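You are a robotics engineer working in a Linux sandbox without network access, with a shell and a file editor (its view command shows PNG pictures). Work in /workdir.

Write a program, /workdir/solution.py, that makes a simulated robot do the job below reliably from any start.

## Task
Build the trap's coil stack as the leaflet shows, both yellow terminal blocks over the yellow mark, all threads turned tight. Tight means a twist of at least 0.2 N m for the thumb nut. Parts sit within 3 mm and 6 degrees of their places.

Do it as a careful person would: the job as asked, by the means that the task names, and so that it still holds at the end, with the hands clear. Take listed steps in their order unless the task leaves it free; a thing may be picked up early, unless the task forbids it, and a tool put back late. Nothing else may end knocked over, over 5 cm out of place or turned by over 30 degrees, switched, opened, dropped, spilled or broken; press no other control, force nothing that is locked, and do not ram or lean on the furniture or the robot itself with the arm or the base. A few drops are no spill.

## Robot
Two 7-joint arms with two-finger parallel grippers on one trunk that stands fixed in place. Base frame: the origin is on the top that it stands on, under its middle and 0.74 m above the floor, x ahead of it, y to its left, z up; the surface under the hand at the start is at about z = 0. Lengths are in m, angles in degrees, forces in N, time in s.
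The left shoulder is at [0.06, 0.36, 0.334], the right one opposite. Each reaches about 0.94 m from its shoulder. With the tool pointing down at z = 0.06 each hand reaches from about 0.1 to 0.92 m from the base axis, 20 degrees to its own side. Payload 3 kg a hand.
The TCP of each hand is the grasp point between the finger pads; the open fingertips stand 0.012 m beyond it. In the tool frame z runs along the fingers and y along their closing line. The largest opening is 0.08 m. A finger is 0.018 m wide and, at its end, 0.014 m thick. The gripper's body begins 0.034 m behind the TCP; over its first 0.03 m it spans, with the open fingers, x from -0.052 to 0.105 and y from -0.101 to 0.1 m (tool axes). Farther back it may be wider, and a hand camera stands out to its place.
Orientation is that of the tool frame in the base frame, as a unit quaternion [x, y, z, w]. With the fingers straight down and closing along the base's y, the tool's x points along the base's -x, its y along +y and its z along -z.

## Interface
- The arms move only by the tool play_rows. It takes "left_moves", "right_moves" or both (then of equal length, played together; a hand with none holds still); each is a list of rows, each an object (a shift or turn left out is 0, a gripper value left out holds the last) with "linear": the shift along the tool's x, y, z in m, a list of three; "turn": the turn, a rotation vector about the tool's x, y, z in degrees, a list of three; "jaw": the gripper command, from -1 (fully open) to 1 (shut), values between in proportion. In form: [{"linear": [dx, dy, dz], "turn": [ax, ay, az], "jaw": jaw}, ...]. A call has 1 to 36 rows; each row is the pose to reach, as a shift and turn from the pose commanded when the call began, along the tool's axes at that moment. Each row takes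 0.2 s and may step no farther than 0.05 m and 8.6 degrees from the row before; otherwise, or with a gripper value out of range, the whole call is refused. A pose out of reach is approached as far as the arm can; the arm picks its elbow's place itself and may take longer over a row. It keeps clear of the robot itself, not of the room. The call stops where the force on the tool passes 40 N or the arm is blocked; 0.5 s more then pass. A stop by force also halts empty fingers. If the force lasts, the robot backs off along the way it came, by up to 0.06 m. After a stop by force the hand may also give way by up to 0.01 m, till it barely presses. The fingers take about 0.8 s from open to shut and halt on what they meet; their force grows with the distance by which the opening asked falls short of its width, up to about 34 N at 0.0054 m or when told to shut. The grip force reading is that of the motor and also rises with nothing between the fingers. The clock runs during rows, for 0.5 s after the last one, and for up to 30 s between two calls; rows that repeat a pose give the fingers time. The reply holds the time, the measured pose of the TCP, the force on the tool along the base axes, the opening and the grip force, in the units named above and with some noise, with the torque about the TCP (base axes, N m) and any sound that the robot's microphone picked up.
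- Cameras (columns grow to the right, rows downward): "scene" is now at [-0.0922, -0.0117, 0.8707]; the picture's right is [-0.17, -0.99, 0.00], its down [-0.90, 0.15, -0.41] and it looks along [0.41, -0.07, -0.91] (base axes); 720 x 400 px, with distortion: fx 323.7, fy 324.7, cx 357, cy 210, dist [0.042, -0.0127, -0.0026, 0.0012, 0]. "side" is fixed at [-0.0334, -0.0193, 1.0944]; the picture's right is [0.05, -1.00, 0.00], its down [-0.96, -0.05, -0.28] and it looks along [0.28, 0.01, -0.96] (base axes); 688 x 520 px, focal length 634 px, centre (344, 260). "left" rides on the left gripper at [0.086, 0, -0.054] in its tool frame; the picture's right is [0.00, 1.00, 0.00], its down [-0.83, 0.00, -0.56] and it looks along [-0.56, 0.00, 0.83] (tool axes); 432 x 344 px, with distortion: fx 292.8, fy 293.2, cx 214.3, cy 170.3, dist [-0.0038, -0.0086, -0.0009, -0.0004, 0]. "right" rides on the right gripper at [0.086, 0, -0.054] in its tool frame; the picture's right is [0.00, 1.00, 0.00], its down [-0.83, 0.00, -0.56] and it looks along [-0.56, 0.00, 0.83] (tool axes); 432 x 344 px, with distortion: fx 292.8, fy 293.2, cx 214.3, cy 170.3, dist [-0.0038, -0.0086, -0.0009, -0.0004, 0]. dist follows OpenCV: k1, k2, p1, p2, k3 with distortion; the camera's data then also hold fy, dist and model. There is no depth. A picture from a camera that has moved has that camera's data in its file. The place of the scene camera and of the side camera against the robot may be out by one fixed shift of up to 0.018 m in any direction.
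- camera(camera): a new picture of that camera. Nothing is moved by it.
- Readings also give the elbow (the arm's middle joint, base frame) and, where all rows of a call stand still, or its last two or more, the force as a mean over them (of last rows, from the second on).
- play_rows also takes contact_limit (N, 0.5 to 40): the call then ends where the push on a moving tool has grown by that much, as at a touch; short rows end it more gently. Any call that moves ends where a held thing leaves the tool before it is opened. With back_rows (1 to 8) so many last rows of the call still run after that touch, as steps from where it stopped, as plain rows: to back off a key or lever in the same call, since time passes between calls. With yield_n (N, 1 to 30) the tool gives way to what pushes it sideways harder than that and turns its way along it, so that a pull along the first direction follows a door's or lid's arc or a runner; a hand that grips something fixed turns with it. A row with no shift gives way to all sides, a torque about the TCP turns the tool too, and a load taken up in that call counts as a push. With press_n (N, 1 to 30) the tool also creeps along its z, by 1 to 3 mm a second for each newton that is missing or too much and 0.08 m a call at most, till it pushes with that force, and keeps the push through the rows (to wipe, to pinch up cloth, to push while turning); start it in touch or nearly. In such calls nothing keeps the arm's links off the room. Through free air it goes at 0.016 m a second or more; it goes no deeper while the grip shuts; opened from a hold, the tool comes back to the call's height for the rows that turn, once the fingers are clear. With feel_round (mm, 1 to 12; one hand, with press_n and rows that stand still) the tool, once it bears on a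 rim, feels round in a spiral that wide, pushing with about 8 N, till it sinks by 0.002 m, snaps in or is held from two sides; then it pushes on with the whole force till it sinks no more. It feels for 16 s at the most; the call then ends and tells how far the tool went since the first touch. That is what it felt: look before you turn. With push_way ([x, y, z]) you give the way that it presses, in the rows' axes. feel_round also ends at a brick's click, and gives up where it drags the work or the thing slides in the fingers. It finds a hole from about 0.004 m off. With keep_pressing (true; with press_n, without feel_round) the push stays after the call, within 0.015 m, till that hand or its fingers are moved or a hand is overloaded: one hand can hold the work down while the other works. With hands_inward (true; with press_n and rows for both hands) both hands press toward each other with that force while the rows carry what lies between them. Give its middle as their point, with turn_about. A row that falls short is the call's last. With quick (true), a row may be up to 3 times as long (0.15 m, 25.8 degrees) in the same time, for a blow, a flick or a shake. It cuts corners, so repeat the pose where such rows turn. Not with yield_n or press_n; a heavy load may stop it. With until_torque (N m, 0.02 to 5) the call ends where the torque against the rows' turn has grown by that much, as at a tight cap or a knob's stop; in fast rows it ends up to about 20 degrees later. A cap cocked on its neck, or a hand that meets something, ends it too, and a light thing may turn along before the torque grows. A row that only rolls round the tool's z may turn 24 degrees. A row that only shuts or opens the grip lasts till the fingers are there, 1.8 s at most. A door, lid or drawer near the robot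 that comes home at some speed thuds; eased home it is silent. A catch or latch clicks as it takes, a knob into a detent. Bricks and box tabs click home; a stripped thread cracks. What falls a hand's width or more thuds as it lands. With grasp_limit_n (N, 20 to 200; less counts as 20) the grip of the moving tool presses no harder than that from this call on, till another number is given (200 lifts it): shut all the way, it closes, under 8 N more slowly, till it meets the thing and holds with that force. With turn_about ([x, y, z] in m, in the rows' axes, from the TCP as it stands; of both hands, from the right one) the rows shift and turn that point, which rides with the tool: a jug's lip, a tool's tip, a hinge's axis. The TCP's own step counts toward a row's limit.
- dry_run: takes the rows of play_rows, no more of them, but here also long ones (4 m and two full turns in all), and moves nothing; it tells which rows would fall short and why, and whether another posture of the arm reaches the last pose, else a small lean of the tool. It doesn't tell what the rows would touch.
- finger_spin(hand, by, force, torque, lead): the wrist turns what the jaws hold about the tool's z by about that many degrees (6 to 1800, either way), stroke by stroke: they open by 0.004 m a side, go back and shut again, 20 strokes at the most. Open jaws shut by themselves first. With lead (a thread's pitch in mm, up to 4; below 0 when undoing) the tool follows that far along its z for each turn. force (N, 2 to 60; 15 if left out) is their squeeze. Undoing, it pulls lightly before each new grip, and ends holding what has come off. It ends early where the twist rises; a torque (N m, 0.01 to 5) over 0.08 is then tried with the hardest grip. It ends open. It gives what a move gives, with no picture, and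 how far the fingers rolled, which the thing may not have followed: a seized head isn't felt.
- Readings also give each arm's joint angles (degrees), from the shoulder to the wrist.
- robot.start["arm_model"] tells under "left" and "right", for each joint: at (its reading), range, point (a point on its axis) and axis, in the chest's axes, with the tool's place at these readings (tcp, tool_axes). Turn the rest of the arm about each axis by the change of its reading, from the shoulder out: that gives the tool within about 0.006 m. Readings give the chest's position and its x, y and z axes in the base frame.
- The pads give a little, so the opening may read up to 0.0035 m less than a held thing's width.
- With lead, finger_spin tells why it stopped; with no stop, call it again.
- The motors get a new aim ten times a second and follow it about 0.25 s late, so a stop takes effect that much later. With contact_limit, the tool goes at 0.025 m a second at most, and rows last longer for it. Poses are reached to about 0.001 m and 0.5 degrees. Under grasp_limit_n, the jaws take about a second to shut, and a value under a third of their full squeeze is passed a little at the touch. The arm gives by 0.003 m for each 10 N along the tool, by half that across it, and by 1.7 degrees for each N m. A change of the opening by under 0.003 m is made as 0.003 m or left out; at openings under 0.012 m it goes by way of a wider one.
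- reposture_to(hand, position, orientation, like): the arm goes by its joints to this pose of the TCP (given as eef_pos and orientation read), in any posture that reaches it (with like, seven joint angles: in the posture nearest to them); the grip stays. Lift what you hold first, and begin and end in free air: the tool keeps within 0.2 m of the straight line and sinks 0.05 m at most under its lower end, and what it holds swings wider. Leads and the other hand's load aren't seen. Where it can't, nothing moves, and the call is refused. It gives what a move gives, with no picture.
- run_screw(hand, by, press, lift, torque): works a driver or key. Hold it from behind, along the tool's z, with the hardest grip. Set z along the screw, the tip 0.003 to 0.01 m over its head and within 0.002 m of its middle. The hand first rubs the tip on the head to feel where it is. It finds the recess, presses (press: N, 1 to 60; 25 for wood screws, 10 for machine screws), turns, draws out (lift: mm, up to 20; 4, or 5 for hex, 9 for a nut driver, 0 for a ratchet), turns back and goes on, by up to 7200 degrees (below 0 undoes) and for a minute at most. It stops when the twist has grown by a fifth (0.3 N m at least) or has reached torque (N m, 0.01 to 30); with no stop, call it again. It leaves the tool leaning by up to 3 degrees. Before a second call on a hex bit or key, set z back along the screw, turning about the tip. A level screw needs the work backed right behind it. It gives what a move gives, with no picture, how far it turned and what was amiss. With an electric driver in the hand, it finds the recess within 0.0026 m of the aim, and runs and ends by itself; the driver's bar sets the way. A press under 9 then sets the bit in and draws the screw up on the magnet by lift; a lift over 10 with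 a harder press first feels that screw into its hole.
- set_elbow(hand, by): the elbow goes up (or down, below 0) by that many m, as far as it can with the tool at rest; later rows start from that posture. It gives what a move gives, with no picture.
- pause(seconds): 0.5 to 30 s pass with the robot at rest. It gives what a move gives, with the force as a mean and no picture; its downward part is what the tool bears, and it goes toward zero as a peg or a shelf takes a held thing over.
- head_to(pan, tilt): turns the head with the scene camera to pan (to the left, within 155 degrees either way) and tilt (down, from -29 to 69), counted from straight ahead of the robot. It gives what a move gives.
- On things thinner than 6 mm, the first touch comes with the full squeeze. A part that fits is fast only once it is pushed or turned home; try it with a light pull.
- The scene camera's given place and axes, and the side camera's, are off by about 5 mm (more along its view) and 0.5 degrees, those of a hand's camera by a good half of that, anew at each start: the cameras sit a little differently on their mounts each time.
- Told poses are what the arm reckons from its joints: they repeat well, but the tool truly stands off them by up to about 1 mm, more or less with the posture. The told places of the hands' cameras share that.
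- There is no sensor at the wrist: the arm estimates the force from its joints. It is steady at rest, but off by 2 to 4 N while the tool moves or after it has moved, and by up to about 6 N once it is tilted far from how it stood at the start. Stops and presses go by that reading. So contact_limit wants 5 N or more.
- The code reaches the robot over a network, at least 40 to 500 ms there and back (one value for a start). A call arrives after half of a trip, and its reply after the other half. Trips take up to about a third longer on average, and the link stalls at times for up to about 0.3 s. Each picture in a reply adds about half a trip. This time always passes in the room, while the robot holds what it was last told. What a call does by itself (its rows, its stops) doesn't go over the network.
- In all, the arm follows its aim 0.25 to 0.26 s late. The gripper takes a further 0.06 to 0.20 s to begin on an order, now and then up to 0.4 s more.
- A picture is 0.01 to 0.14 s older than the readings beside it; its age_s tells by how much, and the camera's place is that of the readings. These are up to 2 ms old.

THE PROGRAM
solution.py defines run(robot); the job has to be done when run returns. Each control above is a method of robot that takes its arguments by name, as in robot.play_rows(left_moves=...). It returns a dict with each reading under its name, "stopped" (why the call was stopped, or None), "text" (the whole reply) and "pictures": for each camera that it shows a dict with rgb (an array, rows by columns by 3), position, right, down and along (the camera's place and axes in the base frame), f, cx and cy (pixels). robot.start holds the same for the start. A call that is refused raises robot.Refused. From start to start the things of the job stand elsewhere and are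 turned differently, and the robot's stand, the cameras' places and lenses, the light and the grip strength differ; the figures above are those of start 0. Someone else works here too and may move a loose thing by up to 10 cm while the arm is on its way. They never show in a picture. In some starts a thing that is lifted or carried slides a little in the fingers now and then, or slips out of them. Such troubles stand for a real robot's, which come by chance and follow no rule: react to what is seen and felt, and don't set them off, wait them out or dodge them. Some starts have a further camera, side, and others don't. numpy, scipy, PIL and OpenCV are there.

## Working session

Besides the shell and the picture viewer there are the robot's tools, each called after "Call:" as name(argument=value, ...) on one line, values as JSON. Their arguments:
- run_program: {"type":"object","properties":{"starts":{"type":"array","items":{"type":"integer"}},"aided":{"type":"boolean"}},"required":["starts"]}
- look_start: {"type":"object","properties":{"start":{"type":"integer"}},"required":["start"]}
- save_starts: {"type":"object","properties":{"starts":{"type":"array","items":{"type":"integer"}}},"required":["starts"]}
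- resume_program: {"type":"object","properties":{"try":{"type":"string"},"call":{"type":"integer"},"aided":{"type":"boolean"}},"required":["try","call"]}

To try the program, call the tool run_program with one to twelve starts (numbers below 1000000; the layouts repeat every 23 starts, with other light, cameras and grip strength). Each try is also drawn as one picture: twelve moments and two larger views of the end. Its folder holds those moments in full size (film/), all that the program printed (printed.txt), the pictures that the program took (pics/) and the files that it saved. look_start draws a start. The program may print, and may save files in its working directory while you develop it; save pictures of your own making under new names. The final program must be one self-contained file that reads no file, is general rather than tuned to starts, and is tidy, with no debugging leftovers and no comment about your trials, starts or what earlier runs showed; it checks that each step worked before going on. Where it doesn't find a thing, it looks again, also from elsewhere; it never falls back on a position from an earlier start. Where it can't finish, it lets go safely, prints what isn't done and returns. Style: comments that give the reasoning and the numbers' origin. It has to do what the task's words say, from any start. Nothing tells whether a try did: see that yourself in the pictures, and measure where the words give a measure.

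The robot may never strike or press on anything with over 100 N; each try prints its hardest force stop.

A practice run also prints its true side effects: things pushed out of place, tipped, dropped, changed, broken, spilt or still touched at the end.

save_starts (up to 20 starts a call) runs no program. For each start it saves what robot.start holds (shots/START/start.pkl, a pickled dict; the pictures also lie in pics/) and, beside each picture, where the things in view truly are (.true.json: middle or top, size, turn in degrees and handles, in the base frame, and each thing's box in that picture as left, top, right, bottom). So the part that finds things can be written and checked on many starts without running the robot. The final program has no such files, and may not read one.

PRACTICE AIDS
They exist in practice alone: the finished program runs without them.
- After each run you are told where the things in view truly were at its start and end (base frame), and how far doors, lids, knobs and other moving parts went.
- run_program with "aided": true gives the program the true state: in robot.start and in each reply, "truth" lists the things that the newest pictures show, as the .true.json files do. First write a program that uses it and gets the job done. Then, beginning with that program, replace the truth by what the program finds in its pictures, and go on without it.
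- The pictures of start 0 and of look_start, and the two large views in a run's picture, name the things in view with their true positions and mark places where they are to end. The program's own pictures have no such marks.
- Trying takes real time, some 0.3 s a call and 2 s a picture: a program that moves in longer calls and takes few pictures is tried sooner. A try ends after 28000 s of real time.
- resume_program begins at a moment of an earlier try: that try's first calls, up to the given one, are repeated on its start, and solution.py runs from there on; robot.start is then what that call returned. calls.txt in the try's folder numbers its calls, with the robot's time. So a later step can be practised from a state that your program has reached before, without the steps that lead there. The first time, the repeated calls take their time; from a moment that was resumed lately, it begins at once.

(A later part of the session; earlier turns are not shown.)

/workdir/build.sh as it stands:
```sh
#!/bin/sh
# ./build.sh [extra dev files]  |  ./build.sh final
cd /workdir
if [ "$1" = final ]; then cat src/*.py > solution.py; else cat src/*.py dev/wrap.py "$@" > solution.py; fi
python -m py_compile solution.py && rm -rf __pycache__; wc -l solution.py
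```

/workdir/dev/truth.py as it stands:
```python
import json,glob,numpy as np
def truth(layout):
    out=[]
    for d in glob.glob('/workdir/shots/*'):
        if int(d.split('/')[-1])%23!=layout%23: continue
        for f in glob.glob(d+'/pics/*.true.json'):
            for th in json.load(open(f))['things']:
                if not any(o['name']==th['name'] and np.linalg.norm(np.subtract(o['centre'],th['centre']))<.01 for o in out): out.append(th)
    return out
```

```bash
cd /workdir && cat src/50_bench.py
```

```text
# ---------------------------------------------------------------- knowing what is where

class Bench:
    """What is known of the table, and the moves that serve to find it out."""

    def __init__(self, robot):
        readings = dict(robot.start)
        self.arms = [Arm(robot, readings, name) for name in ("left", "right")]
        self.active = None  # one arm works at a time
        self.base = self.leaflet = None
        self.head_error = np.zeros(3)  # the shift that sets the head's camera right
        self.loose, self.built = [], []
        self.rng = np.random.default_rng(0)

    def fixtures(self):
        """Blocks for the leaflet, the wall behind it, the base and what is built on it."""
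        if self.base is None:  # until they have been seen: anything ahead may be as high as the leaflet
            return [block(shift(0.9, 0, 0), (0.65, 1.0, 0.255))]
        board = LEAFLET[0]
        # The rods count as thin: the gripper is narrower where it passes them than its balls are.
        return ([block(self.leaflet @ LEAFLET_LEAN @ shift(*board.middle), board.half + 0.008),
                 block(self.leaflet @ shift(0, 0.17, 0), (0.215, 0.03, 0.265)),
                 block(self.leaflet @ shift(0, 0.72, 0), (2.0, 0.5, 2.0)),
                 block(self.base, (0.09, 0.075, BASE_TOP * MM))]
                + [block(self.base @ shift(x * MM, y * MM), (0, 0, ROD_TOP * MM), 1 * MM) for x, y in RODS]
                + [each for part in self.built for each in blocks_of(Thing(part.kind, self.base @ part.pose))])

    def space(self, arm, opening=None, held=None, without=None):
        other = next(each for each in self.arms if each is not arm)
        blocks = self.fixtures() + [each for thing in self.loose if thing is not without for each in blocks_of(thing)[:2]]
        posture = PARKED if other is self.active else other.joints()
        return Space(arm.linkage, blocks, other.blocks(posture), opening or arm.opening, held, arm.barred)

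    def travel(self, arm, joints):
        """Takes an arm to a posture, by another way if the robot refuses the first."""
        if self.active not in (None, arm):
            self.travel(self.active, PARKED)
        self.active = arm
        for attempt in range(3):
            path = self.space(arm, held=arm.held).route(arm.joints(), joints, self.rng, direct=attempt == 0)
            if path is None:
                break
            if all(arm.swing(posture) for posture in path[1:]):
                return
        arm.barred.append(arm.linkage.tool(joints))
        raise Trouble(f"no way was found for the {arm.name} arm")

    def park(self):
        for arm in self.arms:
            if np.abs(arm.joints() - PARKED).max() > 5:
                self.travel(arm, PARKED)
                self.active = None

    def viewpoints(self, arm, spot, distance):
        """Postures that give the arm's camera a clear view of a spot: (cost, joints, heading), best first."""
        space = self.space(arm)
        sight = arm.camera[:3, :3] @ [0, -0.12, 1]  # above the picture's middle, clear of the fingers
        found = []
        for tilt, yaw in itertools.product((0, 25), range(0, 360, 30)):
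            pose = turn("z", yaw) @ DOWN @ turn("y", tilt)
            eye = spot - pose[:3, :3] @ sight * distance
            pose[:3, 3] = eye - pose[:3, :3] @ arm.camera[:3, 3]
            line = np.linspace(spot, eye, 12)[4:]
            if distances(line, POST + pedestal(1) + pedestal(-1) + self.fixtures()[:1]).min() > 0.025:
                option = space.reach(pose, pose, arm.joints())
                if option:
                    found.append((option[0] + tilt / 100 + 0.5 * (arm is not self.active), option[1], yaw))
        return sorted(found, key=lambda each: each[0])

    def on_mat(self, places):
        """The mat is 1.4 m wide, and ends about under the leaflet's back."""
        return (np.abs(apply(inv(self.leaflet), places)[:, :2] - [0, -0.25]) < [0.7, 0.43]).all(1)

    def note(self, view, kinds):
        """Brings the list of loose parts up to date from a picture. Gives those that it shows."""
        board = apply(self.leaflet @ LEAFLET_LEAN, LEAFLET[0].corners())
        for corners in (board, apply(self.base, BASE.corners)):
            view.cover(corners)
        view.keep_to(self.on_mat)
        seen = sightings(view, kinds) if view.open.any() else []
        for kind in kinds:
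            new = [thing for thing in seen if thing.kind is kind]
            old = [thing for thing in self.loose if thing.kind is kind
                   and all(apart(thing.middle(), each.middle()) > 0.035 for each in new)]
            old.sort(key=lambda thing: view.shows(thing.middle()[None, :3, 3])[0])  # missed here: doubtful
            left = kind.count - sum(part.kind is kind for part in self.built)
            self.loose = [thing for thing in self.loose if thing.kind is not kind] + (new + old)[:left + 1]
        return seen

    def wanted(self):
        return [kind for kind in KINDS if sum(part.kind is kind for part in self.built) < kind.count]

    def head_view(self):
        view = View(self.arms[0].call("camera", camera="scene")["pictures"]["scene"])
        view.pose[:3, 3] += self.head_error
        return view

    def survey(self):
        """Finds the leaflet, the base and the parts, and sets the cameras right against the base."""
        self.park()
        for pan in (None, 0, 25, -25):
            if pan is not None:
                self.arms[0].call("head_to", pan=pan, tilt=64)
            view = self.head_view()
            leaflet, bases = find_leaflet(view), sightings(view, [BASE])
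            if leaflet is not None and bases:
                break
        else:
            raise Trouble("the base and the leaflet were not found")
        self.leaflet, self.base = leaflet, bases[0].pose
        for arm in self.arms:
            self.calibrate(arm)
        self.head_error = self.base[:3, 3] - bases[0].pose[:3, 3]
        self.leaflet = shift(*self.head_error) @ leaflet
        view.pose[:3, 3] += self.head_error
        self.note(view, KINDS)

    def calibrate(self, arm):
        """Finds how a hand's camera truly sits, from views of the bare base from three sides.

        An error in the camera's place turns with the hand, while the base stays put."""
        views, poses, headings = [], [], []
        for distance in (0.32, 0.25, 0.28, 0.3, 0.34, 0.27):
            options = self.viewpoints(arm, self.base[:3, 3] + [0, 0, 0.03], distance)
            if not options:
                continue
            _, joints, yaw = min(options, key=lambda each: each[0] + sum(
                3 * math.exp(-(wrap(each[2] - other) / 70) ** 2) for other in headings))
            self.travel(arm, joints)
            view = arm.view()
            headings.append(yaw)
            found = [thing.pose for thing in sightings(view, [BASE]) if apart(thing.pose, self.base) < 0.12]
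            if not found:
                continue
            views, poses = views + [view], poses + found[:1]
            if len(views) < 3:
                continue
            guess = level(*np.mean(poses, 0)[:2, 3], 0, heading(np.mean(poses, 0)))
            numbers, share = fit(views, BASE.solids, lambda n, each: inv(each.told @ nudge(n[:6])) @ guess @ nudge(n[6:]),
                                 np.r_[spreads(2.5, 2.5, 5, 0.4, 0.4, 0.4), spreads(5, 5, 0, 0, 0, 1)], 8)
            if share > 0.55:
                arm.mount, arm.base = nudge(numbers[:6]), guess @ nudge(numbers[6:])
                self.base = arm.base
                return
        raise Trouble(f"the {arm.name} hand's camera did not make out the base")

    def look_at(self, spot, distance, choice=0):
        """The arm that sees a spot best and its picture, or None. choice picks another side to look from."""
        for _ in range(3):
            options = [(*option, arm) for arm in self.arms for option in self.viewpoints(arm, spot, distance)]
            if not options:
                break
            best = min(options, key=lambda each: each[0])
            _, joints, _, arm = min(options, key=lambda each: each[0] + abs(wrap(each[2] - best[2] - 110 * choice)) / 60)
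            try:
                self.travel(arm, joints)
                return arm, arm.view()
            except Trouble as trouble:
                print(f"Looking from elsewhere: {trouble}.")
        return None

    def look_for_parts(self, spot, distance=0.3, choice=0):
        look = self.look_at(np.array([*spot[:2], 0]), distance, choice)
        if look:
            self.note(look[1], self.wanted())

    def search_for(self, kind, near):
        """Looks until a part of this kind is seen: near its last place, by the head, then all over."""
        def known():
            return any(thing.kind is kind for thing in self.loose)

        spots = [apply(self.leaflet, np.array([x, y, 0])) for x in np.linspace(-0.56, 0.56, 5) for y in (0, -0.22, -0.44)]
        for choice in range(3):
            if near is not None and not known():
                self.look_for_parts(near, 0.3, choice)
            if not known():
                self.park()
                self.note(self.head_view(), self.wanted())
            todo = list(spots)
            while todo and not known():
                here = (self.active or self.arms[0]).pose()[:3, 3]
                self.look_for_parts(todo.pop(np.linalg.norm(todo - here, axis=1).argmin()), 0.36, choice)
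            if known():
                return
        raise Trouble(f"no {kind.name} was found")
```

```bash
cd /workdir && cat src/60_job.py
```

```text
# ---------------------------------------------------------------- building

LIFT = 0.07  # the hand looks at a part from this far over its grip, and lifts it that far
HOVER = ROD_TOP * MM + 0.02  # the height of a part's underside for the last look at the rods
TILTS = (0, 15, -15, 30, -30, 45, -45)  # an upright hand if it can be; a leaning one reaches past the post

Pick = collections.namedtuple("Pick", "cost arm thing tilt grasp held joints")
Entry = collections.namedtuple("Entry", "cost joints place drop")


def grasps(thing, tilt):
    """The ways to take a part with a hand that leans by tilt: the tool's pose, and the part in it."""
    kind, lean = thing.kind, math.radians(abs(tilt))
    if not thing.lying():
        ways = [(thing, 0.0, hand_turn, kind.tips) for hand_turn in kind.hand_turns]
    elif abs(tilt) == 45:  # by either end, leaning so that the hand leans as much once that end is up
        ways = [(Thing(kind, thing.middle() @ turn("x", end) @ shift(z=-kind.half[2])), 0.006, 180 * (tilt < 0), 1.5 * MM)
                for end in (0, 180)]
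    else:
        ways = []
    for part, along, hand_turn, tips in ways:
        # The pads are 17 mm long and 18 mm wide, with their middle 3.5 mm beyond the TCP.
        pads = shift(along, 0, tips + 0.0085 * math.cos(lean) + 0.009 * math.sin(lean))
        grasp = part.footing() @ pads @ turn("z", hand_turn) @ DOWN @ turn("y", tilt) @ shift(z=-0.0035)
        yield grasp, Thing(kind, inv(grasp) @ part.pose)


class Job(Bench):
    """Takes the parts and puts them in their places."""

    def choose_pick(self, things, place, tilts=TILTS):
        """The best way to take one of these parts; if a place is given, with the way on to there."""
        best = None
        for tilt in tilts:
            if best and best.cost < 2.5 + abs(tilt) / 15:  # good enough that more lean cannot pay
                break
            picks = []
            for arm, thing in itertools.product(self.arms, things):
                space = self.space(arm, thing.kind.opening, without=thing)
                for grasp, held in grasps(thing, tilt):
                    found = space.reach(raised(grasp, LIFT), grasp, arm.joints())
                    if found:
                        cost = found[0] + abs(tilt) / 15 + 0.5 * (arm is not self.active) - thing.merit
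                        picks.append(Pick(cost, arm, thing, tilt, grasp, held, found[1]))
            entries = {}
            for pick in sorted(picks, key=lambda each: each.cost):
                if place is not None:
                    # A round part sits alike in all of an arm's grips, so one entry tells for all.
                    key = id(pick) if pick.held.kind.period else (pick.arm, pick.thing.lying())
                    if key not in entries:
                        entries[key] = self.choose_entry(pick.arm, pick.held, place)
                    if entries[key] is None:
                        continue
                    pick = pick._replace(cost=pick.cost + entries[key].cost / 2)
                if best is None or pick.cost < best.cost:
                    best = pick
        return best

    def choose_entry(self, arm, held, place):
        """The best way to bring a held part down to its place, or None.

        A sleeve is let go a little early, before the rod's tip meets the palm. A nut has to sit
        on the hand's axis to be spun."""
        kind = held.kind
        if kind is NUT and slant(DOWN @ held.pose) > 3:
            return None
        space = self.space(arm, kind.opening, held)
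        for drop in (0.006, 0.01, 0.016, 0.024, 0.034) if kind is SLEEVE else (0.0,):
            entries = []
            for angle in range(0, 360, kind.period or 15):
                seat = arm.base @ place @ turn("z", angle) @ inv(held.pose)
                found = space.reach(raised(seat, HOVER - place[2, 3]), raised(seat, drop), arm.joints())
                if found:
                    entries.append(Entry(*found, place @ turn("z", angle), drop))
            if entries:
                return min(entries, key=lambda entry: entry.cost)
        return None

    def take(self, pick):
        """Goes over the part, looks again since it may have been moved, grips it and lifts it."""
        arm, kind = pick.arm, pick.thing.kind
        if abs(arm.opening - kind.opening) > 2 * MM:
            arm.set_jaws(kind.opening)
        self.travel(arm, pick.joints)
        seen = [thing for thing in self.note(arm.view(), self.wanted()) if thing.kind is kind]
        options = [(thing, *way) for thing in seen for way in grasps(thing, pick.tilt)]
        thing, grasp, held = min(options, key=lambda each: size_of(offset(pick.grasp, each[1])), default=[None] * 3)
        if thing is None or size_of(offset(pick.grasp, grasp)) > 0.03:
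            self.loose = [each for each in self.loose if each is not pick.thing]
            raise Trouble(f"the {kind.name} is not where it was")
        if not self.allows(arm, [raised(grasp, LIFT / 2), grasp], without=thing):
            raise Trouble(f"the {kind.name} needs another grip")
        arm.barred.append(raised(pick.grasp, LIFT))  # not to be tried again if the way down fails
        arm.slide(raised(grasp, LIFT / 2))
        if arm.feel(grasp) and arm.feel(grasp):
            raise Trouble(f"the fingers met something over the {kind.name}")
        arm.barred.pop()
        arm.set_jaws(0, grasp_limit_n=20 if kind is CELL else 200)  # glass gets the gentlest grip
        if not arm.grips(kind):
            raise Trouble(f"the jaws shut to {arm.read('finger_gap') / MM:.0f} mm, which is not a {kind.name}")
        arm.held = held
        self.loose.remove(thing)
        if arm.slide(raised(grasp, LIFT)):
            raise Trouble(f"the {kind.name} caught on something")

    def allows(self, arm, poses, opening=None, without=None):
        """Whether the arm can go straight from pose to pose."""
        path = arm.joints()[None]
        for pose in poses:
            path = np.vstack([path, arm.linkage.follow(path[-1], pose)])
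        return self.space(arm, opening, without=without).allows(path)

    def check_grip(self, arm, view):
        """Measures how the part sits in the fingers. It can slide and turn only between the pads."""
        tool, held = arm.pose(), arm.held
        grooved = not held.kind.period and slant(DOWN @ held.pose) < 5  # the pads' grooves centre it
        spread = spreads(0.15, 0.3, 2, 0.3, 0.3, 0) if grooved else spreads(2, 0.3, 1, 0.3, 1.5, 0.7)
        pose, share = refine(view, held.kind.solids, tool @ held.pose, spread, 2.5 * MM, tool)
        if share < 0.4:
            raise Trouble(f"the {held.kind.name} has shifted in the fingers")
        held.pose = inv(tool) @ pose
        view.cover(apply(pose, held.kind.corners))

    def screens(self):
        return [solid.screen(part.pose) for part in self.built for solid in part.kind.solids]

    def check_base(self, arm, view):
        """The base's pose as seen from here, since the arm's own error changes with its posture."""
        pose, share = refine(view, BASE.solids + self.screens(), arm.base, spreads(1.5, 1.5, 0.5, 0, 0, 0.3), 3.5 * MM)
        return pose if share > 0.5 else arm.base

    def put(self, arm, entry):
        """Brings the held part over the rods, aims it by sight and lowers it by feel."""
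        kind = arm.held.kind
        self.travel(arm, entry.joints)
        over = HOVER - entry.place[2, 3]
        for _ in range(3):
            view = arm.view()
            self.check_grip(arm, view)
            seat = self.check_base(arm, view) @ entry.place @ inv(arm.held.pose)
            if not self.allows(arm, [raised(seat, over - 0.015), raised(seat, entry.drop)], kind.opening):
                raise Trouble(f"the {kind.name} cannot go on as it is held")
            if self.lower(arm, seat, entry):
                break
            print(f"The {kind.name} did not go on; aiming anew.")
            arm.slide(raised(arm.aim, seat[2, 3] + over - arm.aim[2, 3]))
        else:
            raise Trouble(f"the {kind.name} does not go on")
        arm.held = None
        if kind is NUT:
            self.tighten(arm)
        arm.set_jaws(kind.opening)
        arm.slide(raised(arm.aim, seat[2, 3] + over - arm.aim[2, 3]))

    def lower(self, arm, seat, entry):
        """Lowers the held part over the rods' tips, or into the pocket, and on to its seat."""
        kind = arm.held.kind
        mouth = 0.011 if kind is CELL else ROD_TOP * MM - entry.place[2, 3]  # over the seat
        end = 0.006 if kind is NUT else entry.drop  # a nut's thread takes 6 mm over its seat

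        def height():
            return arm.pose()[2, 3] - seat[2, 3]

        def down_to(level, newtons):  # a stop leaves the hand where the rods have drawn it
            return arm.feel(raised(arm.aim, seat[2, 3] + level - arm.aim[2, 3]), newtons)

        arm.slide(raised(seat, mouth + 0.005))
        # The rods' tips taper over 3.5 mm; a part that stops on them twice is not over its holes.
        if all(down_to(mouth - 0.007, 7) and height() > mouth - 0.004 for _ in range(2)):
            if not arm.feel_for_hole():
                return False
        for _ in range(4):
            if height() > end + 0.5 * MM:
                down_to(end - 1 * MM, 7 if kind in (CELL, NUT) else 12)
        return height() < end + 1.5 * MM

    def tighten(self, arm):
        """Spins a nut down its M6 thread (1 mm a turn) until it takes half again the 0.2 N m asked for."""
        for _ in range(6):
            stopped = arm.call("finger_spin", hand=arm.name, by=1800, force=15, torque=0.3, lead=1.0)["stopped"]
            arm.aim = arm.pose()
            if stopped:
                break
        if "torque" not in (stopped or ""):
            raise Trouble(f"a nut did not come tight: {stopped or 'it kept turning'}")

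    def sits(self, arm, view, part):
        """Whether the picture shows the part in its place."""
        place = self.check_base(arm, view) @ part.pose
        pose, share = refine(view, part.kind.solids, place, spreads(0.7, 0.7, 2, 0.5, 0.5, 0.5), 3 * MM)
        error = offset(place, pose)
        return share > 0.45 and np.linalg.norm(error[:3]) < 3.5 * MM and np.linalg.norm(error[3:]) < math.radians(4)

    def verify(self, arm, part):
        """Checks by sight that a part is in its place, from up to three sides."""
        if self.sits(arm, arm.view(), part):
            return True
        for choice in (1, 2):
            look = self.look_at(apply(self.base, part.pose[:3, 3]), 0.19, choice)
            if look and self.sits(*look, part):
                return True
        return False

    def set_down(self, arm, place):
        """Puts the held part on a free spot from which an upright hand can take it afresh."""
        held, kind = arm.held, arm.held.kind
        space = self.space(arm, kind.opening, held)
        spots = np.array(list(itertools.product(np.arange(0.24, 0.62, 0.04), np.arange(-0.52, 0.53, 0.04), [0.01])))
        room = distances(spots, space.blocks + space.own + space.other) - kind.radius
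        cost = np.linalg.norm(spots - arm.aim[:3, 3], axis=1) - 6 * np.minimum(room, 0.07)
        usable = (room > 0.02) & (apply(inv(self.leaflet), spots)[:, 1] < 0) & self.on_mat(spots)
        for x, y, _ in spots[usable][cost[usable].argsort()]:
            options = []
            for yaw in range(0, 360, 30):
                seat = level(x, y, 0, yaw) @ inv(held.pose)
                found = space.reach(raised(seat, LIFT), seat, arm.joints())
                if found:
                    options.append((*found, seat))
            if not options:
                continue
            _, joints, seat = min(options, key=lambda each: each[0])
            thing = Thing(kind, seat @ held.pose)
            if place is None or self.choose_pick([thing], place, tilts=[0]):
                break
        else:
            raise Trouble(f"there is no room to set the {kind.name} down")
        self.travel(arm, joints)
        for _ in range(3):  # until the table bears it
            if not arm.feel(raised(seat, -2 * MM)) or arm.aim[2, 3] < seat[2, 3] + 3 * MM:
                break
        arm.held = None
        arm.set_jaws(kind.opening)
        arm.slide(raised(seat, LIFT))
        self.loose.append(thing)

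    def rise(self, arm):
        """Goes straight up out of the parts, or off the rods."""
        if arm.held is None and arm.read("finger_force") > 8:
            arm.set_jaws(min(0.08, arm.read("finger_gap") + 0.015))
        near_rods = apart(arm.aim, self.base) < 0.17
        short = (HOVER + 0.03 if near_rods else 0.085) - arm.aim[2, 3]
        if short > 5 * MM:
            arm.slide(raised(arm.aim, short))

    def attempt(self, kind, place):
        """One go at a step. Gives whether the part is then in its place."""
        if not any(thing.kind is kind for thing in self.loose):
            self.search_for(kind, self.last_seen)
        things = [thing for thing in self.loose if thing.kind is kind]
        pick = self.choose_pick(things, place) or self.choose_pick(things, None)
        if pick is None:
            self.loose = [thing for thing in self.loose if thing.kind is not kind]
            raise Trouble(f"neither arm can reach the {kind.name}")
        self.last_seen = pick.thing.pose[:3, 3]
        self.take(pick)
        entry = self.choose_entry(pick.arm, pick.arm.held, place)
        if entry is None:
            self.set_down(pick.arm, place)
            return False
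        self.put(pick.arm, entry)
        if not self.verify(pick.arm, Thing(kind, entry.place)):
            self.last_seen = self.base[:3, 3]
            raise Trouble(f"the {kind.name} does not show in its place")
        return True

    def recover(self, kind, place):
        """Frees the hand after some trouble. Gives whether the part has ended in its place after all."""
        arm = self.active
        if arm is None:
            return False
        lost, arm.lost_at = arm.lost_at, None
        self.rise(arm)
        if arm.held:
            self.set_down(arm, place)
        elif lost is not None:
            self.last_seen = lost[:3, 3]
            if apart(lost, self.base @ place) < 0.05 and kind is not NUT and self.verify(arm, Thing(kind, place)):
                return True
            self.look_for_parts(self.last_seen)
        return False

    def do_step(self, kind, place):
        self.last_seen, troubled = None, False
        for _ in range(24):
            try:
                if self.recover(kind, place) if troubled else self.attempt(kind, place):
                    self.built.append(Thing(kind, place))
                    return
                troubled = False
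            except Trouble as trouble:
                print(f"Trying again: {trouble}.")
                troubled = True
        raise Trouble(f"the {kind.name} could not be put on")


def run(robot):
    job = Job(robot)
    try:
        job.survey()
        for kind, place in STEPS:
            job.do_step(kind, place)
        job.park()
    except Trouble as trouble:
        print(f"Not done: {trouble}.")
```

```bash
cd /workdir && cat dev/wrap.py dev/lib.py dev/fake.py dev/mont.py; ls runs
```

```text
# ================================================================ development wrapper
import pickle as _pk, time as _tm, traceback as _tb
np.set_printoptions(precision=2, suppress=True, linewidth=200)
_LOG = open("log.txt", "w"); _S = dict(job=None, n=0, t0=_tm.time(), t=0.0)
def log(*a): print(f"[{_S['t']:6.1f}|{_tm.time()-_S['t0']:6.0f}]", *a, file=_LOG, flush=True)
def six(a, b): return (offset(a, b) * [1e3, 1e3, 1e3, 57.3, 57.3, 57.3]).round(2)
def state(job):
    return dict(base=job.base, leaflet=job.leaflet, head_error=job.head_error, active=job.active and job.active.name,
                loose=[(t.kind.name, t.pose, t.merit) for t in job.loose], built=[(t.kind.name, t.pose) for t in job.built],
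                arms={a.name: dict(mount=a.mount, base=a.base, aim=a.aim, opening=a.opening, held=a.held and (a.held.kind.name, a.held.pose)) for a in job.arms})
class Proxy:
    def __init__(s, r): s._r = r; s.start = r.start; s.Refused = r.Refused
    def __getattr__(s, name):
        def call(**kw):
            try: r = getattr(s._r, name)(**kw)
            except s.Refused as e: log("REFUSED", name, e); raise
            _S['t'] = r.get('time_s', _S['t']); _S['n'] += 1
            if name == 'camera':
                pic = r['pictures'][kw['camera']]
                _pk.dump(dict(pic=pic, reply={**{k: v for k, v in _S['job'].arms[0].readings.items() if k != 'pictures'}, **{k: v for k, v in r.items() if k != 'pictures'}}, state=state(_S['job'])), open(f"v{_S['n']:03d}.pkl", 'wb'))
                log(f"#{_S['n']} camera", kw['camera'])
            else:
                h = kw.get('hand') or ('left' if 'left_moves' in kw else 'right')
                opts = {k: v for k, v in kw.items() if k not in ('hand', 'position', 'orientation', 'like', 'left_moves', 'right_moves')}
                dq = f"dq={np.abs(np.array(r[h+'_joint angles'])-kw['like']).max():.1f} q={np.round(kw['like'])}" if 'like' in kw else ''
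                log(f"#{_S['n']} {name[:6]} {h[0]} {opts or ''} p={np.round(np.array(r[h+'_eef_pos'])*1e3,1)} F={r[h+'_contact_force']} gap={r[h+'_finger_gap']*1e3:.1f}/{r[h+'_finger_force']} {dq} {r.get('fingers rolled','')} {(r['stopped'] or '')[:110]}", *[l for l in r['text'].split('\n') if 'sound' in l or 'heard' in l or 'felt' in l])
            return r
        return call
def _spy(owner, name, show):
    f = getattr(owner, name)
    def g(*a, **k):
        t = _tm.time(); r = f(*a, **k); s = show(r, *a, **k)
        if s is not None: log(f"  {name} ({_tm.time()-t:.1f}s)", s)
        return r
    setattr(owner, name, g)
_refine = refine
def refine(view, solids, pose, spread, leeway, axes=None):
    import sys; r = _refine(view, solids, pose, spread, leeway, axes); who = sys._getframe(1).f_code.co_name
    if who not in ('candidates',):
        ax = pose if axes is None else axes
        log(f"  refine {who}", six(ax, r[0] @ inv(pose) @ ax), f"share {r[1]:.2f}")
    return r
_spy(Bench, 'note', lambda r, *a: '; '.join(f"{t.kind.name.split()[0 if 'coil' in t.kind.name or 'clamp' in t.kind.name else -1]}{'(L)' if t.lying() else ''} {t.middle()[0,3]*1e3:.1f},{t.middle()[1,3]*1e3:.1f},{heading(t.footing()):.0f} m{t.merit:.2f}" for t in r))
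_spy(Bench, 'calibrate', lambda r, s, arm: f"{arm.name} mount {six(np.eye(4), arm.mount)} base {arm.base[:2,3]*1e3} {heading(arm.base):.2f}")
_spy(Job, 'choose_pick', lambda r, *a: r and f"{r.arm.name} {r.thing.kind.name} at {r.thing.pose[:2,3]*1e3} tilt {r.tilt} cost {r.cost:.2f}")
_spy(Job, 'choose_entry', lambda r, *a: r and f"cost {r.cost:.2f} turn {heading(r.place):.0f} drop {r.drop}")
_spy(Space, 'route', lambda r, *a, **k: 'NONE' if r is None else f"{len(r)} postures" if len(r) > 2 else None)
_print = print
def print(*a, **k):
    _print(*a, **k)
    if 'file' not in k: log("PRINT", *a)
_init = Bench.__init__
def _init2(self, robot): _init(self, robot); _S['job'] = self
Bench.__init__ = _init2
_run = run
def run(robot):
    try: _run(Proxy(robot))
    except Exception: print(_tb.format_exc())
    print(f"end t={_S['t']:.0f} real={_tm.time()-_S['t0']:.0f}")
import glob,pickle,sys,time,json,os
sys.path.insert(0,'/workdir/dev')
for f in sorted(glob.glob('/workdir/src/*.py')): exec(compile(open(f).read(),f,'exec'))
from mont import mont
from truth import truth
np.set_printoptions(precision=3,suppress=True,linewidth=170)
def load(f,mount=np.eye(4)):
    d=pickle.load(open(f,'rb')); v=View(d['pic'],mount); r=d['reply']; v.reply=r; v.name=f
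    h=min(('left','right'),key=lambda h:np.linalg.norm(r[h+'_eef_pos']-v.told[:3,3])); v.hand=h
    v.tool=frame(Rotation.from_quat(r[h+'_orientation']).as_matrix(),r[h+'_eef_pos']); v.gap=r[h+'_finger_gap']
    for s in (1,-1):
        v.cover(apply(v.tool,np.array([(x,s*(v.gap/2+y),z) for x in(-.0105,.0105) for y,z in((0,.012),(.014,.012),(0,-.034),(.028,-.034))])))
    return v
def draw(v,items,s=2,gain=1.3):
    im=np.clip(cv2.resize(v.image[:,:,::-1],None,fx=s,fy=s,interpolation=cv2.INTER_CUBIC)*gain,0,255)
    im=(im*(.6+.4*cv2.resize(v.open,None,fx=s,fy=s))[...,None]).astype(np.uint8)
    for solids,pose,*txt in items:
        M=inv(v.pose)@pose; P,at,n,ok=v.edges_near(M,solids,1.5); uv=v.pixels(apply(M,P)); ok=ok&(np.linalg.norm(uv-at,axis=1)<1)
        for u,o in zip(uv,ok): cv2.circle(im,tuple(((u*s+(s-1)/2)*8).astype(int)),8,(0,255,0) if o else (0,0,255),-1,cv2.LINE_AA,3)
        if txt: cv2.putText(im,txt[0],tuple((v.project(pose[:3,3])*s).astype(int)),0,.45,(0,255,255),1)
    return im
KN={k.name:k for k in KINDS}
def loadv(run,n):
    d=pickle.load(open(f'/workdir/runs/{run}/v{n:03d}.pkl','rb')); r=d['reply']; st=d['state']; v0=View(d['pic'])
    h=min(('left','right'),key=lambda h:np.linalg.norm(r[h+'_eef_pos']-v0.told[:3,3]))
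    if v0.size[0]!=432: v0.pose[:3,3]+=st['head_error']; v0.st=st; return v0
    v=load(f'/workdir/runs/{run}/v{n:03d}.pkl',st['arms'][h]['mount']); v.st=st; v.arm=st['arms'][h]; return v
# offline planning test: a Job with true poses and a kinematic stand-in for the robot
exec(open('/workdir/dev/lib.py').read())
class Fake:
    class Refused(Exception): pass
    def __init__(s,layout): s.start=pickle.load(open(f'/workdir/shots/{layout}/start.pkl','rb'))
def true_base(layout):
    b=pickle.load(open('/workdir/dev/bases.pkl','rb'))[layout%23]
    xs=min((.35,.30),key=lambda x:abs(x-b[0,3])); ys=.135 if layout%23==12 else round(b[1,3]/.05)*.05
    return level(xs,ys,0,-135 if layout%23==12 else -90)
def make(layout):
    j=Job(Fake(layout)); T=truth(layout); K={k.name:k for k in KINDS}
    lf=[t for t in T if t['name']=='leaflet'][0]
    def setq(a,q): a.readings[a.name+'_joint angles']=list(q)
    j.setq=setq; j.moves=[]
    def swing(a):
        def f(q): j.moves.append(np.abs(q-a.joints()).max()); setq(a,q); return True
        return f
    for a in j.arms: a.swing=swing(a)
    j.park()
    j.leaflet=level(*lf['centre'][:2],0,lf['yaw'])@shift(y=-.0965); j.base=true_base(layout)
    for a in j.arms: a.base=j.base
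    j.loose=[Thing(K[t['name']],level(*t['centre'][:2],0,t['yaw'] if K[t['name']].period else 0)) for t in T if t['name'] in K]
    return j
if __name__=='__main__':
  for layout in map(int,sys.argv[1:]):
    t0=time.time(); j=make(layout); out=[]
    for a in j.arms:
        o=j.viewpoints(a,j.base[:3,3]+[0,0,.03],.28); out.append(f'views {len(o)}')
    for kind,place in STEPS:
        things=[t for t in j.loose if t.kind is kind]
        if not things: out.append('?'); j.built.append(Thing(kind,place)); continue
        try:
            p=j.choose_pick(things,place); relay=''
            if p is None: p=j.choose_pick(things,None); relay='RELAY'
            if p is None: out.append(kind.name+' NONE'); j.loose.remove(things[0]); j.built.append(Thing(kind,place)); continue
            a=p.arm; a.opening=kind.opening; j.travel(a,p.joints); j.loose.remove(p.thing); a.held=p.held; e=None
            if not relay: e=j.choose_entry(a,p.held,place); j.travel(a,e.joints)
            a.held=None
            out.append(f"{kind.name.split()[0 if 'coil' in kind.name else -1][:3]}:{a.name[0]}{p.tilt or ''}/{p.cost:.1f}"+(f"/{e.cost:.1f}"+(f"/d{e.drop*1e3:.0f}" if e.drop else '') if e else relay))
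        except Trouble as tr: out.append(f'{kind.name} TROUBLE {tr}'); a.held=None; j.setq(a,PARKED)
        j.built.append(Thing(kind,place))
    print(layout,f'{time.time()-t0:.0f}s',len(j.moves),' '.join(out),flush=True)
import sys, cv2, numpy as np
def mont(files, out, cols=3, scale=1.0, rot=False, gain=1.0):
    ims=[]
    for f in files:
        im=cv2.imread(f) if isinstance(f,str) else f
        if rot: im=im[::-1,::-1]
        im=cv2.resize(im,None,fx=scale,fy=scale,interpolation=cv2.INTER_CUBIC)
        im=np.clip(im.astype(np.float32)*gain,0,255).astype(np.uint8)
        if isinstance(f,str): cv2.putText(im,f.split('/')[-1][:-4],(4,14),cv2.FONT_HERSHEY_SIMPLEX,0.5,(0,255,255),1)
        ims.append(im)
    h=max(i.shape[0] for i in ims); w=max(i.shape[1] for i in ims)
    rows=(len(ims)+cols-1)//cols
    W=np.zeros((rows*h,cols*w,3),np.uint8)
    for k,im in enumerate(ims): W[(k//cols)*h:(k//cols)*h+im.shape[0],(k%cols)*w:(k%cols)*w+im.shape[1]]=im
    cv2.imwrite(out,W)
if __name__=='__main__':
    import argparse
    a=argparse.ArgumentParser(); a.add_argument('files',nargs='+'); a.add_argument('-c',type=int,default=3); a.add_argument('-s',type=float,default=1); a.add_argument('-r',action='store_true'); a.add_argument('-g',type=float,default=1); a.add_argument('-o',default='/workdir/pics/m.png')
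    a=a.parse_args(); mont(a.files,a.o,a.c,a.s,a.r,a.g)
004_start0
005_start0
006_start0
007_start0
008_start0
009_start0
010_start0
010_start13
010_start4
011_start13
011_start17
011_start22
011_start7
```

```bash
cd /workdir && ./build.sh
```

```text
1491 solution.py
```

Call:
run_program(starts=[0,4,8,2])

```text
start 0: the program ran to its end; ended at 107 s after 51 calls; force stops 0; side effects: wj cradle is still touched; picture: runs/012_start0/film.png
truly, at the start (base frame, m): red coil middle [0.19, 0.079, 0.011], turned 177.0 degrees; blue coil middle [0.46, -0.211, 0.011], turned -102.0 degrees; cell cradle middle [0.396, 0.139, 0.008], turned -87.0 degrees; glass cell middle [0.329, 0.37, 0.011], turned 140.0 degrees; clamp plate middle [0.18, -0.159, 0.01], turned -74.0 degrees; spacer sleeve middle [0.113, 0.217, 0.014], turned 60.0 degrees; spacer sleeve middle [0.184, 0.161, 0.014], turned -23.0 degrees; spacer sleeve middle [0.452, 0.248, 0.014], turned -130.0 degrees; spacer sleeve middle [0.247, 0.258, 0.014], turned -50.0 degrees; thumb nut middle [0.361, -0.48, 0.008], turned -22.0 degrees; thumb nut middle [0.318, -0.237, 0.008], turned 8.0 degrees; thumb nut middle [0.503, -0.369, 0.008], turned -6.0 degrees; thumb nut middle [0.372, -0.331, 0.008], turned 15.0 degrees; leaflet middle [0.661, -0.055, 0.133], turned -89.0 degrees
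truly, at the end (base frame, m): red coil middle [0.351, -0.05, 0.025], turned -90.0 degrees; blue coil middle [0.46, -0.211, 0.011], turned -102.0 degrees; cell cradle middle [0.486, 0.155, 0.079], turned -87.0 degrees; glass cell middle [0.329, 0.37, 0.011], turned 140.0 degrees; clamp plate middle [0.18, -0.159, 0.01], turned -74.0 degrees; spacer sleeve middle [0.113, 0.217, 0.014], turned 60.0 degrees; spacer sleeve middle [0.184, 0.161, 0.014], turned -23.0 degrees; spacer sleeve middle [0.452, 0.248, 0.014], turned -130.0 degrees; spacer sleeve middle [0.247, 0.258, 0.014], turned -50.0 degrees; thumb nut middle [0.361, -0.48, 0.008], turned -22.0 degrees; thumb nut middle [0.318, -0.237, 0.008], turned 8.0 degrees; thumb nut middle [0.503, -0.369, 0.008], turned -6.0 degrees; thumb nut middle [0.372, -0.331, 0.008], turned 15.0 degrees; leaflet middle [0.661, -0.055, 0.133], turned -89.0 degrees; ruler middle [0.7, 0.4, 0.002], turned -86.0 degrees
Trying again: the jaws shut to 0 mm, which is not a cell cradle.
Trying again: the cell cradle is not where it was.
Traceback (most recent call last):
  File "solution.py", line 1489, in run
    try: _run(Proxy(robot))
         ~~~~^^^^^^^^^^^^^^
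  File "solution.py", line 1427, in run
    job.do_step(kind, place)
    ~~~~~~~~~~~^^^^^^^^^^^^^
  File "solution.py", line 1412, in do_step
    if self.recover(kind, place) if troubled else self.attempt(kind, place):
                                                  ~~~~~~~~~~~~^^^^^^^^^^^^^
  File "solution.py", line 1384, in attempt
    self.set_down(pick.arm, place)
    ~~~~~~~~~~~~~^^^^^^^^^^^^^^^^^
  File "solution.py", line 1349, in set_down
    if place is None or self.choose_pick([thing], place, tilts=[0]):
                        ~~~~~~~~~~~~~~~~^^^^^^^^^^^^^^^^^^^^^^^^^^^
  File "solution.py", line 1464, in g
    t = _tm.time(); r = f(*a, **k); s = show(r, *a, **k)
                                        ~~~~^^^^^^^^^^^^
TypeError: <lambda>() got an unexpected keyword argument 'tilts'

end t=107 real=149

start 4: the program ran to its end; ended at 322 s after 206 calls; force stops 0; side effects: none; picture: runs/012_start4/film.png
truly, at the start (base frame, m): red coil middle [0.141, -0.054, 0.011], turned -81.0 degrees; blue coil middle [0.422, -0.293, 0.011], turned -166.0 degrees; cell cradle middle [0.431, 0.172, 0.008], turned -171.0 degrees; glass cell middle [0.558, 0.279, 0.011], turned -158.0 degrees; clamp plate middle [0.529, -0.484, 0.01], turned -137.0 degrees; spacer sleeve middle [0.417, 0.084, 0.014], turned 32.0 degrees; spacer sleeve middle [0.369, 0.36, 0.014], turned 127.0 degrees; spacer sleeve middle [0.228, 0.366, 0.014], turned -21.0 degrees; spacer sleeve middle [0.291, 0.091, 0.014], turned -21.0 degrees; thumb nut middle [0.245, -0.211, 0.008], turned 1.0 degrees; thumb nut middle [0.282, -0.453, 0.008], turned -83.0 degrees; thumb nut middle [0.295, -0.199, 0.008], turned 153.0 degrees; leaflet middle [0.64, -0.106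, 0.133], turned -88.0 degrees; tape measure middle [0.69, -0.58, 0.033], turned -70.0 degrees; ruler middle [0.7, 0.4, 0.002], turned -86.0 degrees
truly, at the end (base frame, m): red coil middle [0.35, -0.05, 0.025], turned -90.0 degrees; blue coil middle [0.351, -0.05, 0.08], turned -90.0 degrees; cell cradle middle [0.35, -0.049, 0.044], turned -90.0 degrees; glass cell middle [0.349, -0.049, 0.052], turned 90.0 degrees; clamp plate middle [0.351, -0.05, 0.101], turned -90.0 degrees; spacer sleeve middle [0.386, -0.097, 0.055], turned 45.0 degrees; spacer sleeve middle [0.314, -0.003, 0.055], turned 173.0 degrees; spacer sleeve middle [0.314, -0.096, 0.055], turned 53.0 degrees; spacer sleeve middle [0.387, -0.003, 0.055], turned -37.0 degrees; thumb nut middle [0.245, -0.211, 0.008], turned 1.0 degrees; thumb nut middle [0.282, -0.453, 0.008], turned -83.0 degrees; thumb nut middle [0.295, -0.199, 0.008], turned 153.0 degrees; thumb nut middle [0.234, -0.483, 0.008], turned 86.0 degrees; leaflet middle [0.64, -0.106, 0.133], turned -88.0 degrees
Trying again: the thumb nut is not where it was.
Trying again: the thumb nut needs another grip.
Trying again: the thumb nut is not where it was.
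Trying again: the thumb nut is not where it was.
Trying again: the thumb nut needs another grip.
Trying again: the thumb nut is not where it was.
Trying again: the thumb nut is not where it was.
Trying again: the thumb nut needs another grip.
Trying again: the thumb nut is not where it was.
Trying again: the thumb nut is not where it was.
Trying again: the thumb nut needs another grip.
Trying again: the thumb nut is not where it was.
Not done: the thumb nut could not be put on.
end t=322 real=432

start 8: the program ran to its end; ended at 161 s after 76 calls; force stops 0; side effects: wj glass cell is still touched; picture: runs/012_start8/film.png
truly, at the start (base frame, m): red coil middle [0.184, -0.227, 0.011], turned -60.0 degrees; blue coil middle [0.391, -0.459, 0.011], turned 22.0 degrees; cell cradle middle [0.154, -0.017, 0.008], turned -179.0 degrees; glass cell middle [0.214, 0.309, 0.011], turned -25.0 degrees; clamp plate middle [0.204, -0.457, 0.01], turned 131.0 degrees; spacer sleeve middle [0.289, 0.299, 0.014], turned -10.0 degrees; spacer sleeve middle [0.454, -0.047, 0.014], turned -125.0 degrees; spacer sleeve middle [0.367, -0.007, 0.014], turned 107.0 degrees; spacer sleeve middle [0.278, -0.032, 0.014], turned 57.0 degrees; thumb nut middle [0.506, -0.417, 0.008], turned -109.0 degrees; thumb nut middle [0.179, -0.613, 0.008], turned 111.0 degrees; thumb nut middle [0.27, -0.625, 0.008], turned -61.0 degrees; thumb nut middle [0.323, -0.313, 0.008], turned 164.0 degrees; leaflet middle [0.646, -0.116, 0.133], turned -94.0 degrees
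truly, at the end (base frame, m): red coil middle [0.351, -0.15, 0.025], turned -90.0 degrees; blue coil middle [0.391, -0.459, 0.011], turned 22.0 degrees; cell cradle middle [0.35, -0.15, 0.044], turned -90.0 degrees; glass cell middle [0.35, -0.153, 0.144], turned -90.0 degrees; clamp plate middle [0.204, -0.457, 0.01], turned 131.0 degrees; spacer sleeve middle [0.289, 0.299, 0.014], turned -10.0 degrees; spacer sleeve middle [0.454, -0.047, 0.014], turned -125.0 degrees; spacer sleeve middle [0.367, -0.007, 0.014], turned 107.0 degrees; spacer sleeve middle [0.278, -0.032, 0.014], turned 57.0 degrees; thumb nut middle [0.506, -0.417, 0.008], turned -109.0 degrees; thumb nut middle [0.179, -0.613, 0.008], turned 111.0 degrees; thumb nut middle [0.27, -0.625, 0.008], turned -61.0 degrees; thumb nut middle [0.323, -0.313, 0.008], turned 164.0 degrees; leaflet middle [0.646, -0.116, 0.133], turned -94.0 degrees
Trying again: the glass cell is not where it was.
The glass cell did not go on; aiming anew.
Trying again: the glass cell cannot go on as it is held.
Traceback (most recent call last):
  File "solution.py", line 1489, in run
    try: _run(Proxy(robot))
         ~~~~^^^^^^^^^^^^^^
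  File "solution.py", line 1427, in run
    job.do_step(kind, place)
    ~~~~~~~~~~~^^^^^^^^^^^^^
  File "solution.py", line 1412, in do_step
    if self.recover(kind, place) if troubled else self.attempt(kind, place):
       ~~~~~~~~~~~~^^^^^^^^^^^^^
  File "solution.py", line 1400, in recover
    self.set_down(arm, place)
    ~~~~~~~~~~~~~^^^^^^^^^^^^
  File "solution.py", line 1349, in set_down
    if place is None or self.choose_pick([thing], place, tilts=[0]):
                        ~~~~~~~~~~~~~~~~^^^^^^^^^^^^^^^^^^^^^^^^^^^
  File "solution.py", line 1464, in g
    t = _tm.time(); r = f(*a, **k); s = show(r, *a, **k)
                                        ~~~~^^^^^^^^^^^^
TypeError: <lambda>() got an unexpected keyword argument 'tilts'

end t=161 real=219

start 2: the program ran to its end; ended at 155 s after 87 calls; force stops 0; side effects: wj glass cell is still touched; picture: runs/012_start2/film.png
truly, at the start (base frame, m): red coil middle [0.149, 0.107, 0.011], turned 170.0 degrees; blue coil middle [0.459, -0.137, 0.011], turned -17.0 degrees; cell cradle middle [0.397, 0.385, 0.008], turned -78.0 degrees; glass cell middle [0.466, 0.556, 0.011], turned -150.0 degrees; clamp plate middle [0.289, -0.078, 0.01], turned -84.0 degrees; spacer sleeve middle [0.243, 0.45, 0.014], turned 143.0 degrees; spacer sleeve middle [0.287, 0.284, 0.014], turned -151.0 degrees; spacer sleeve middle [0.547, 0.56, 0.014], turned 125.0 degrees; thumb nut middle [0.404, -0.249, 0.008], turned 171.0 degrees; thumb nut middle [0.155, -0.06, 0.008], turned 131.0 degrees; thumb nut middle [0.212, -0.196, 0.008], turned 166.0 degrees; thumb nut middle [0.269, 0.025, 0.008], turned 136.0 degrees; leaflet middle [0.664, 0.149, 0.133], turned -90.0 degrees
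truly, at the end (base frame, m): red coil middle [0.35, 0.15, 0.025], turned -90.0 degrees; blue coil middle [0.459, -0.137, 0.011], turned -17.0 degrees; cell cradle middle [0.351, 0.151, 0.044], turned 90.0 degrees; glass cell middle [0.35, 0.154, 0.145], turned 91.0 degrees; clamp plate middle [0.289, -0.078, 0.01], turned -84.0 degrees; spacer sleeve middle [0.243, 0.45, 0.014], turned 143.0 degrees; spacer sleeve middle [0.287, 0.284, 0.014], turned -151.0 degrees; spacer sleeve middle [0.547, 0.56, 0.014], turned 125.0 degrees; thumb nut middle [0.404, -0.249, 0.008], turned 171.0 degrees; thumb nut middle [0.155, -0.06, 0.008], turned 131.0 degrees; thumb nut middle [0.212, -0.196, 0.008], turned 166.0 degrees; thumb nut middle [0.269, 0.025, 0.008], turned 136.0 degrees; leaflet middle [0.664, 0.149, 0.133], turned -90.0 degrees
The glass cell did not go on; aiming anew.
The glass cell did not go on; aiming anew.
The glass cell did not go on; aiming anew.
Trying again: the glass cell does not go on.
Traceback (most recent call last):
  File "solution.py", line 1489, in run
    try: _run(Proxy(robot))
         ~~~~^^^^^^^^^^^^^^
  File "solution.py", line 1427, in run
    job.do_step(kind, place)
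    ~~~~~~~~~~~^^^^^^^^^^^^^
  File "solution.py", line 1412, in do_step
    if self.recover(kind, place) if troubled else self.attempt(kind, place):
       ~~~~~~~~~~~~^^^^^^^^^^^^^
  File "solution.py", line 1400, in recover
    self.set_down(arm, place)
    ~~~~~~~~~~~~~^^^^^^^^^^^^
  File "solution.py", line 1349, in set_down
    if place is None or self.choose_pick([thing], place, tilts=[0]):
                        ~~~~~~~~~~~~~~~~^^^^^^^^^^^^^^^^^^^^^^^^^^^
  File "solution.py", line 1464, in g
    t = _tm.time(); r = f(*a, **k); s = show(r, *a, **k)
                                        ~~~~^^^^^^^^^^^^
TypeError: <lambda>() got an unexpected keyword argument 'tilts'

end t=155 real=236
```

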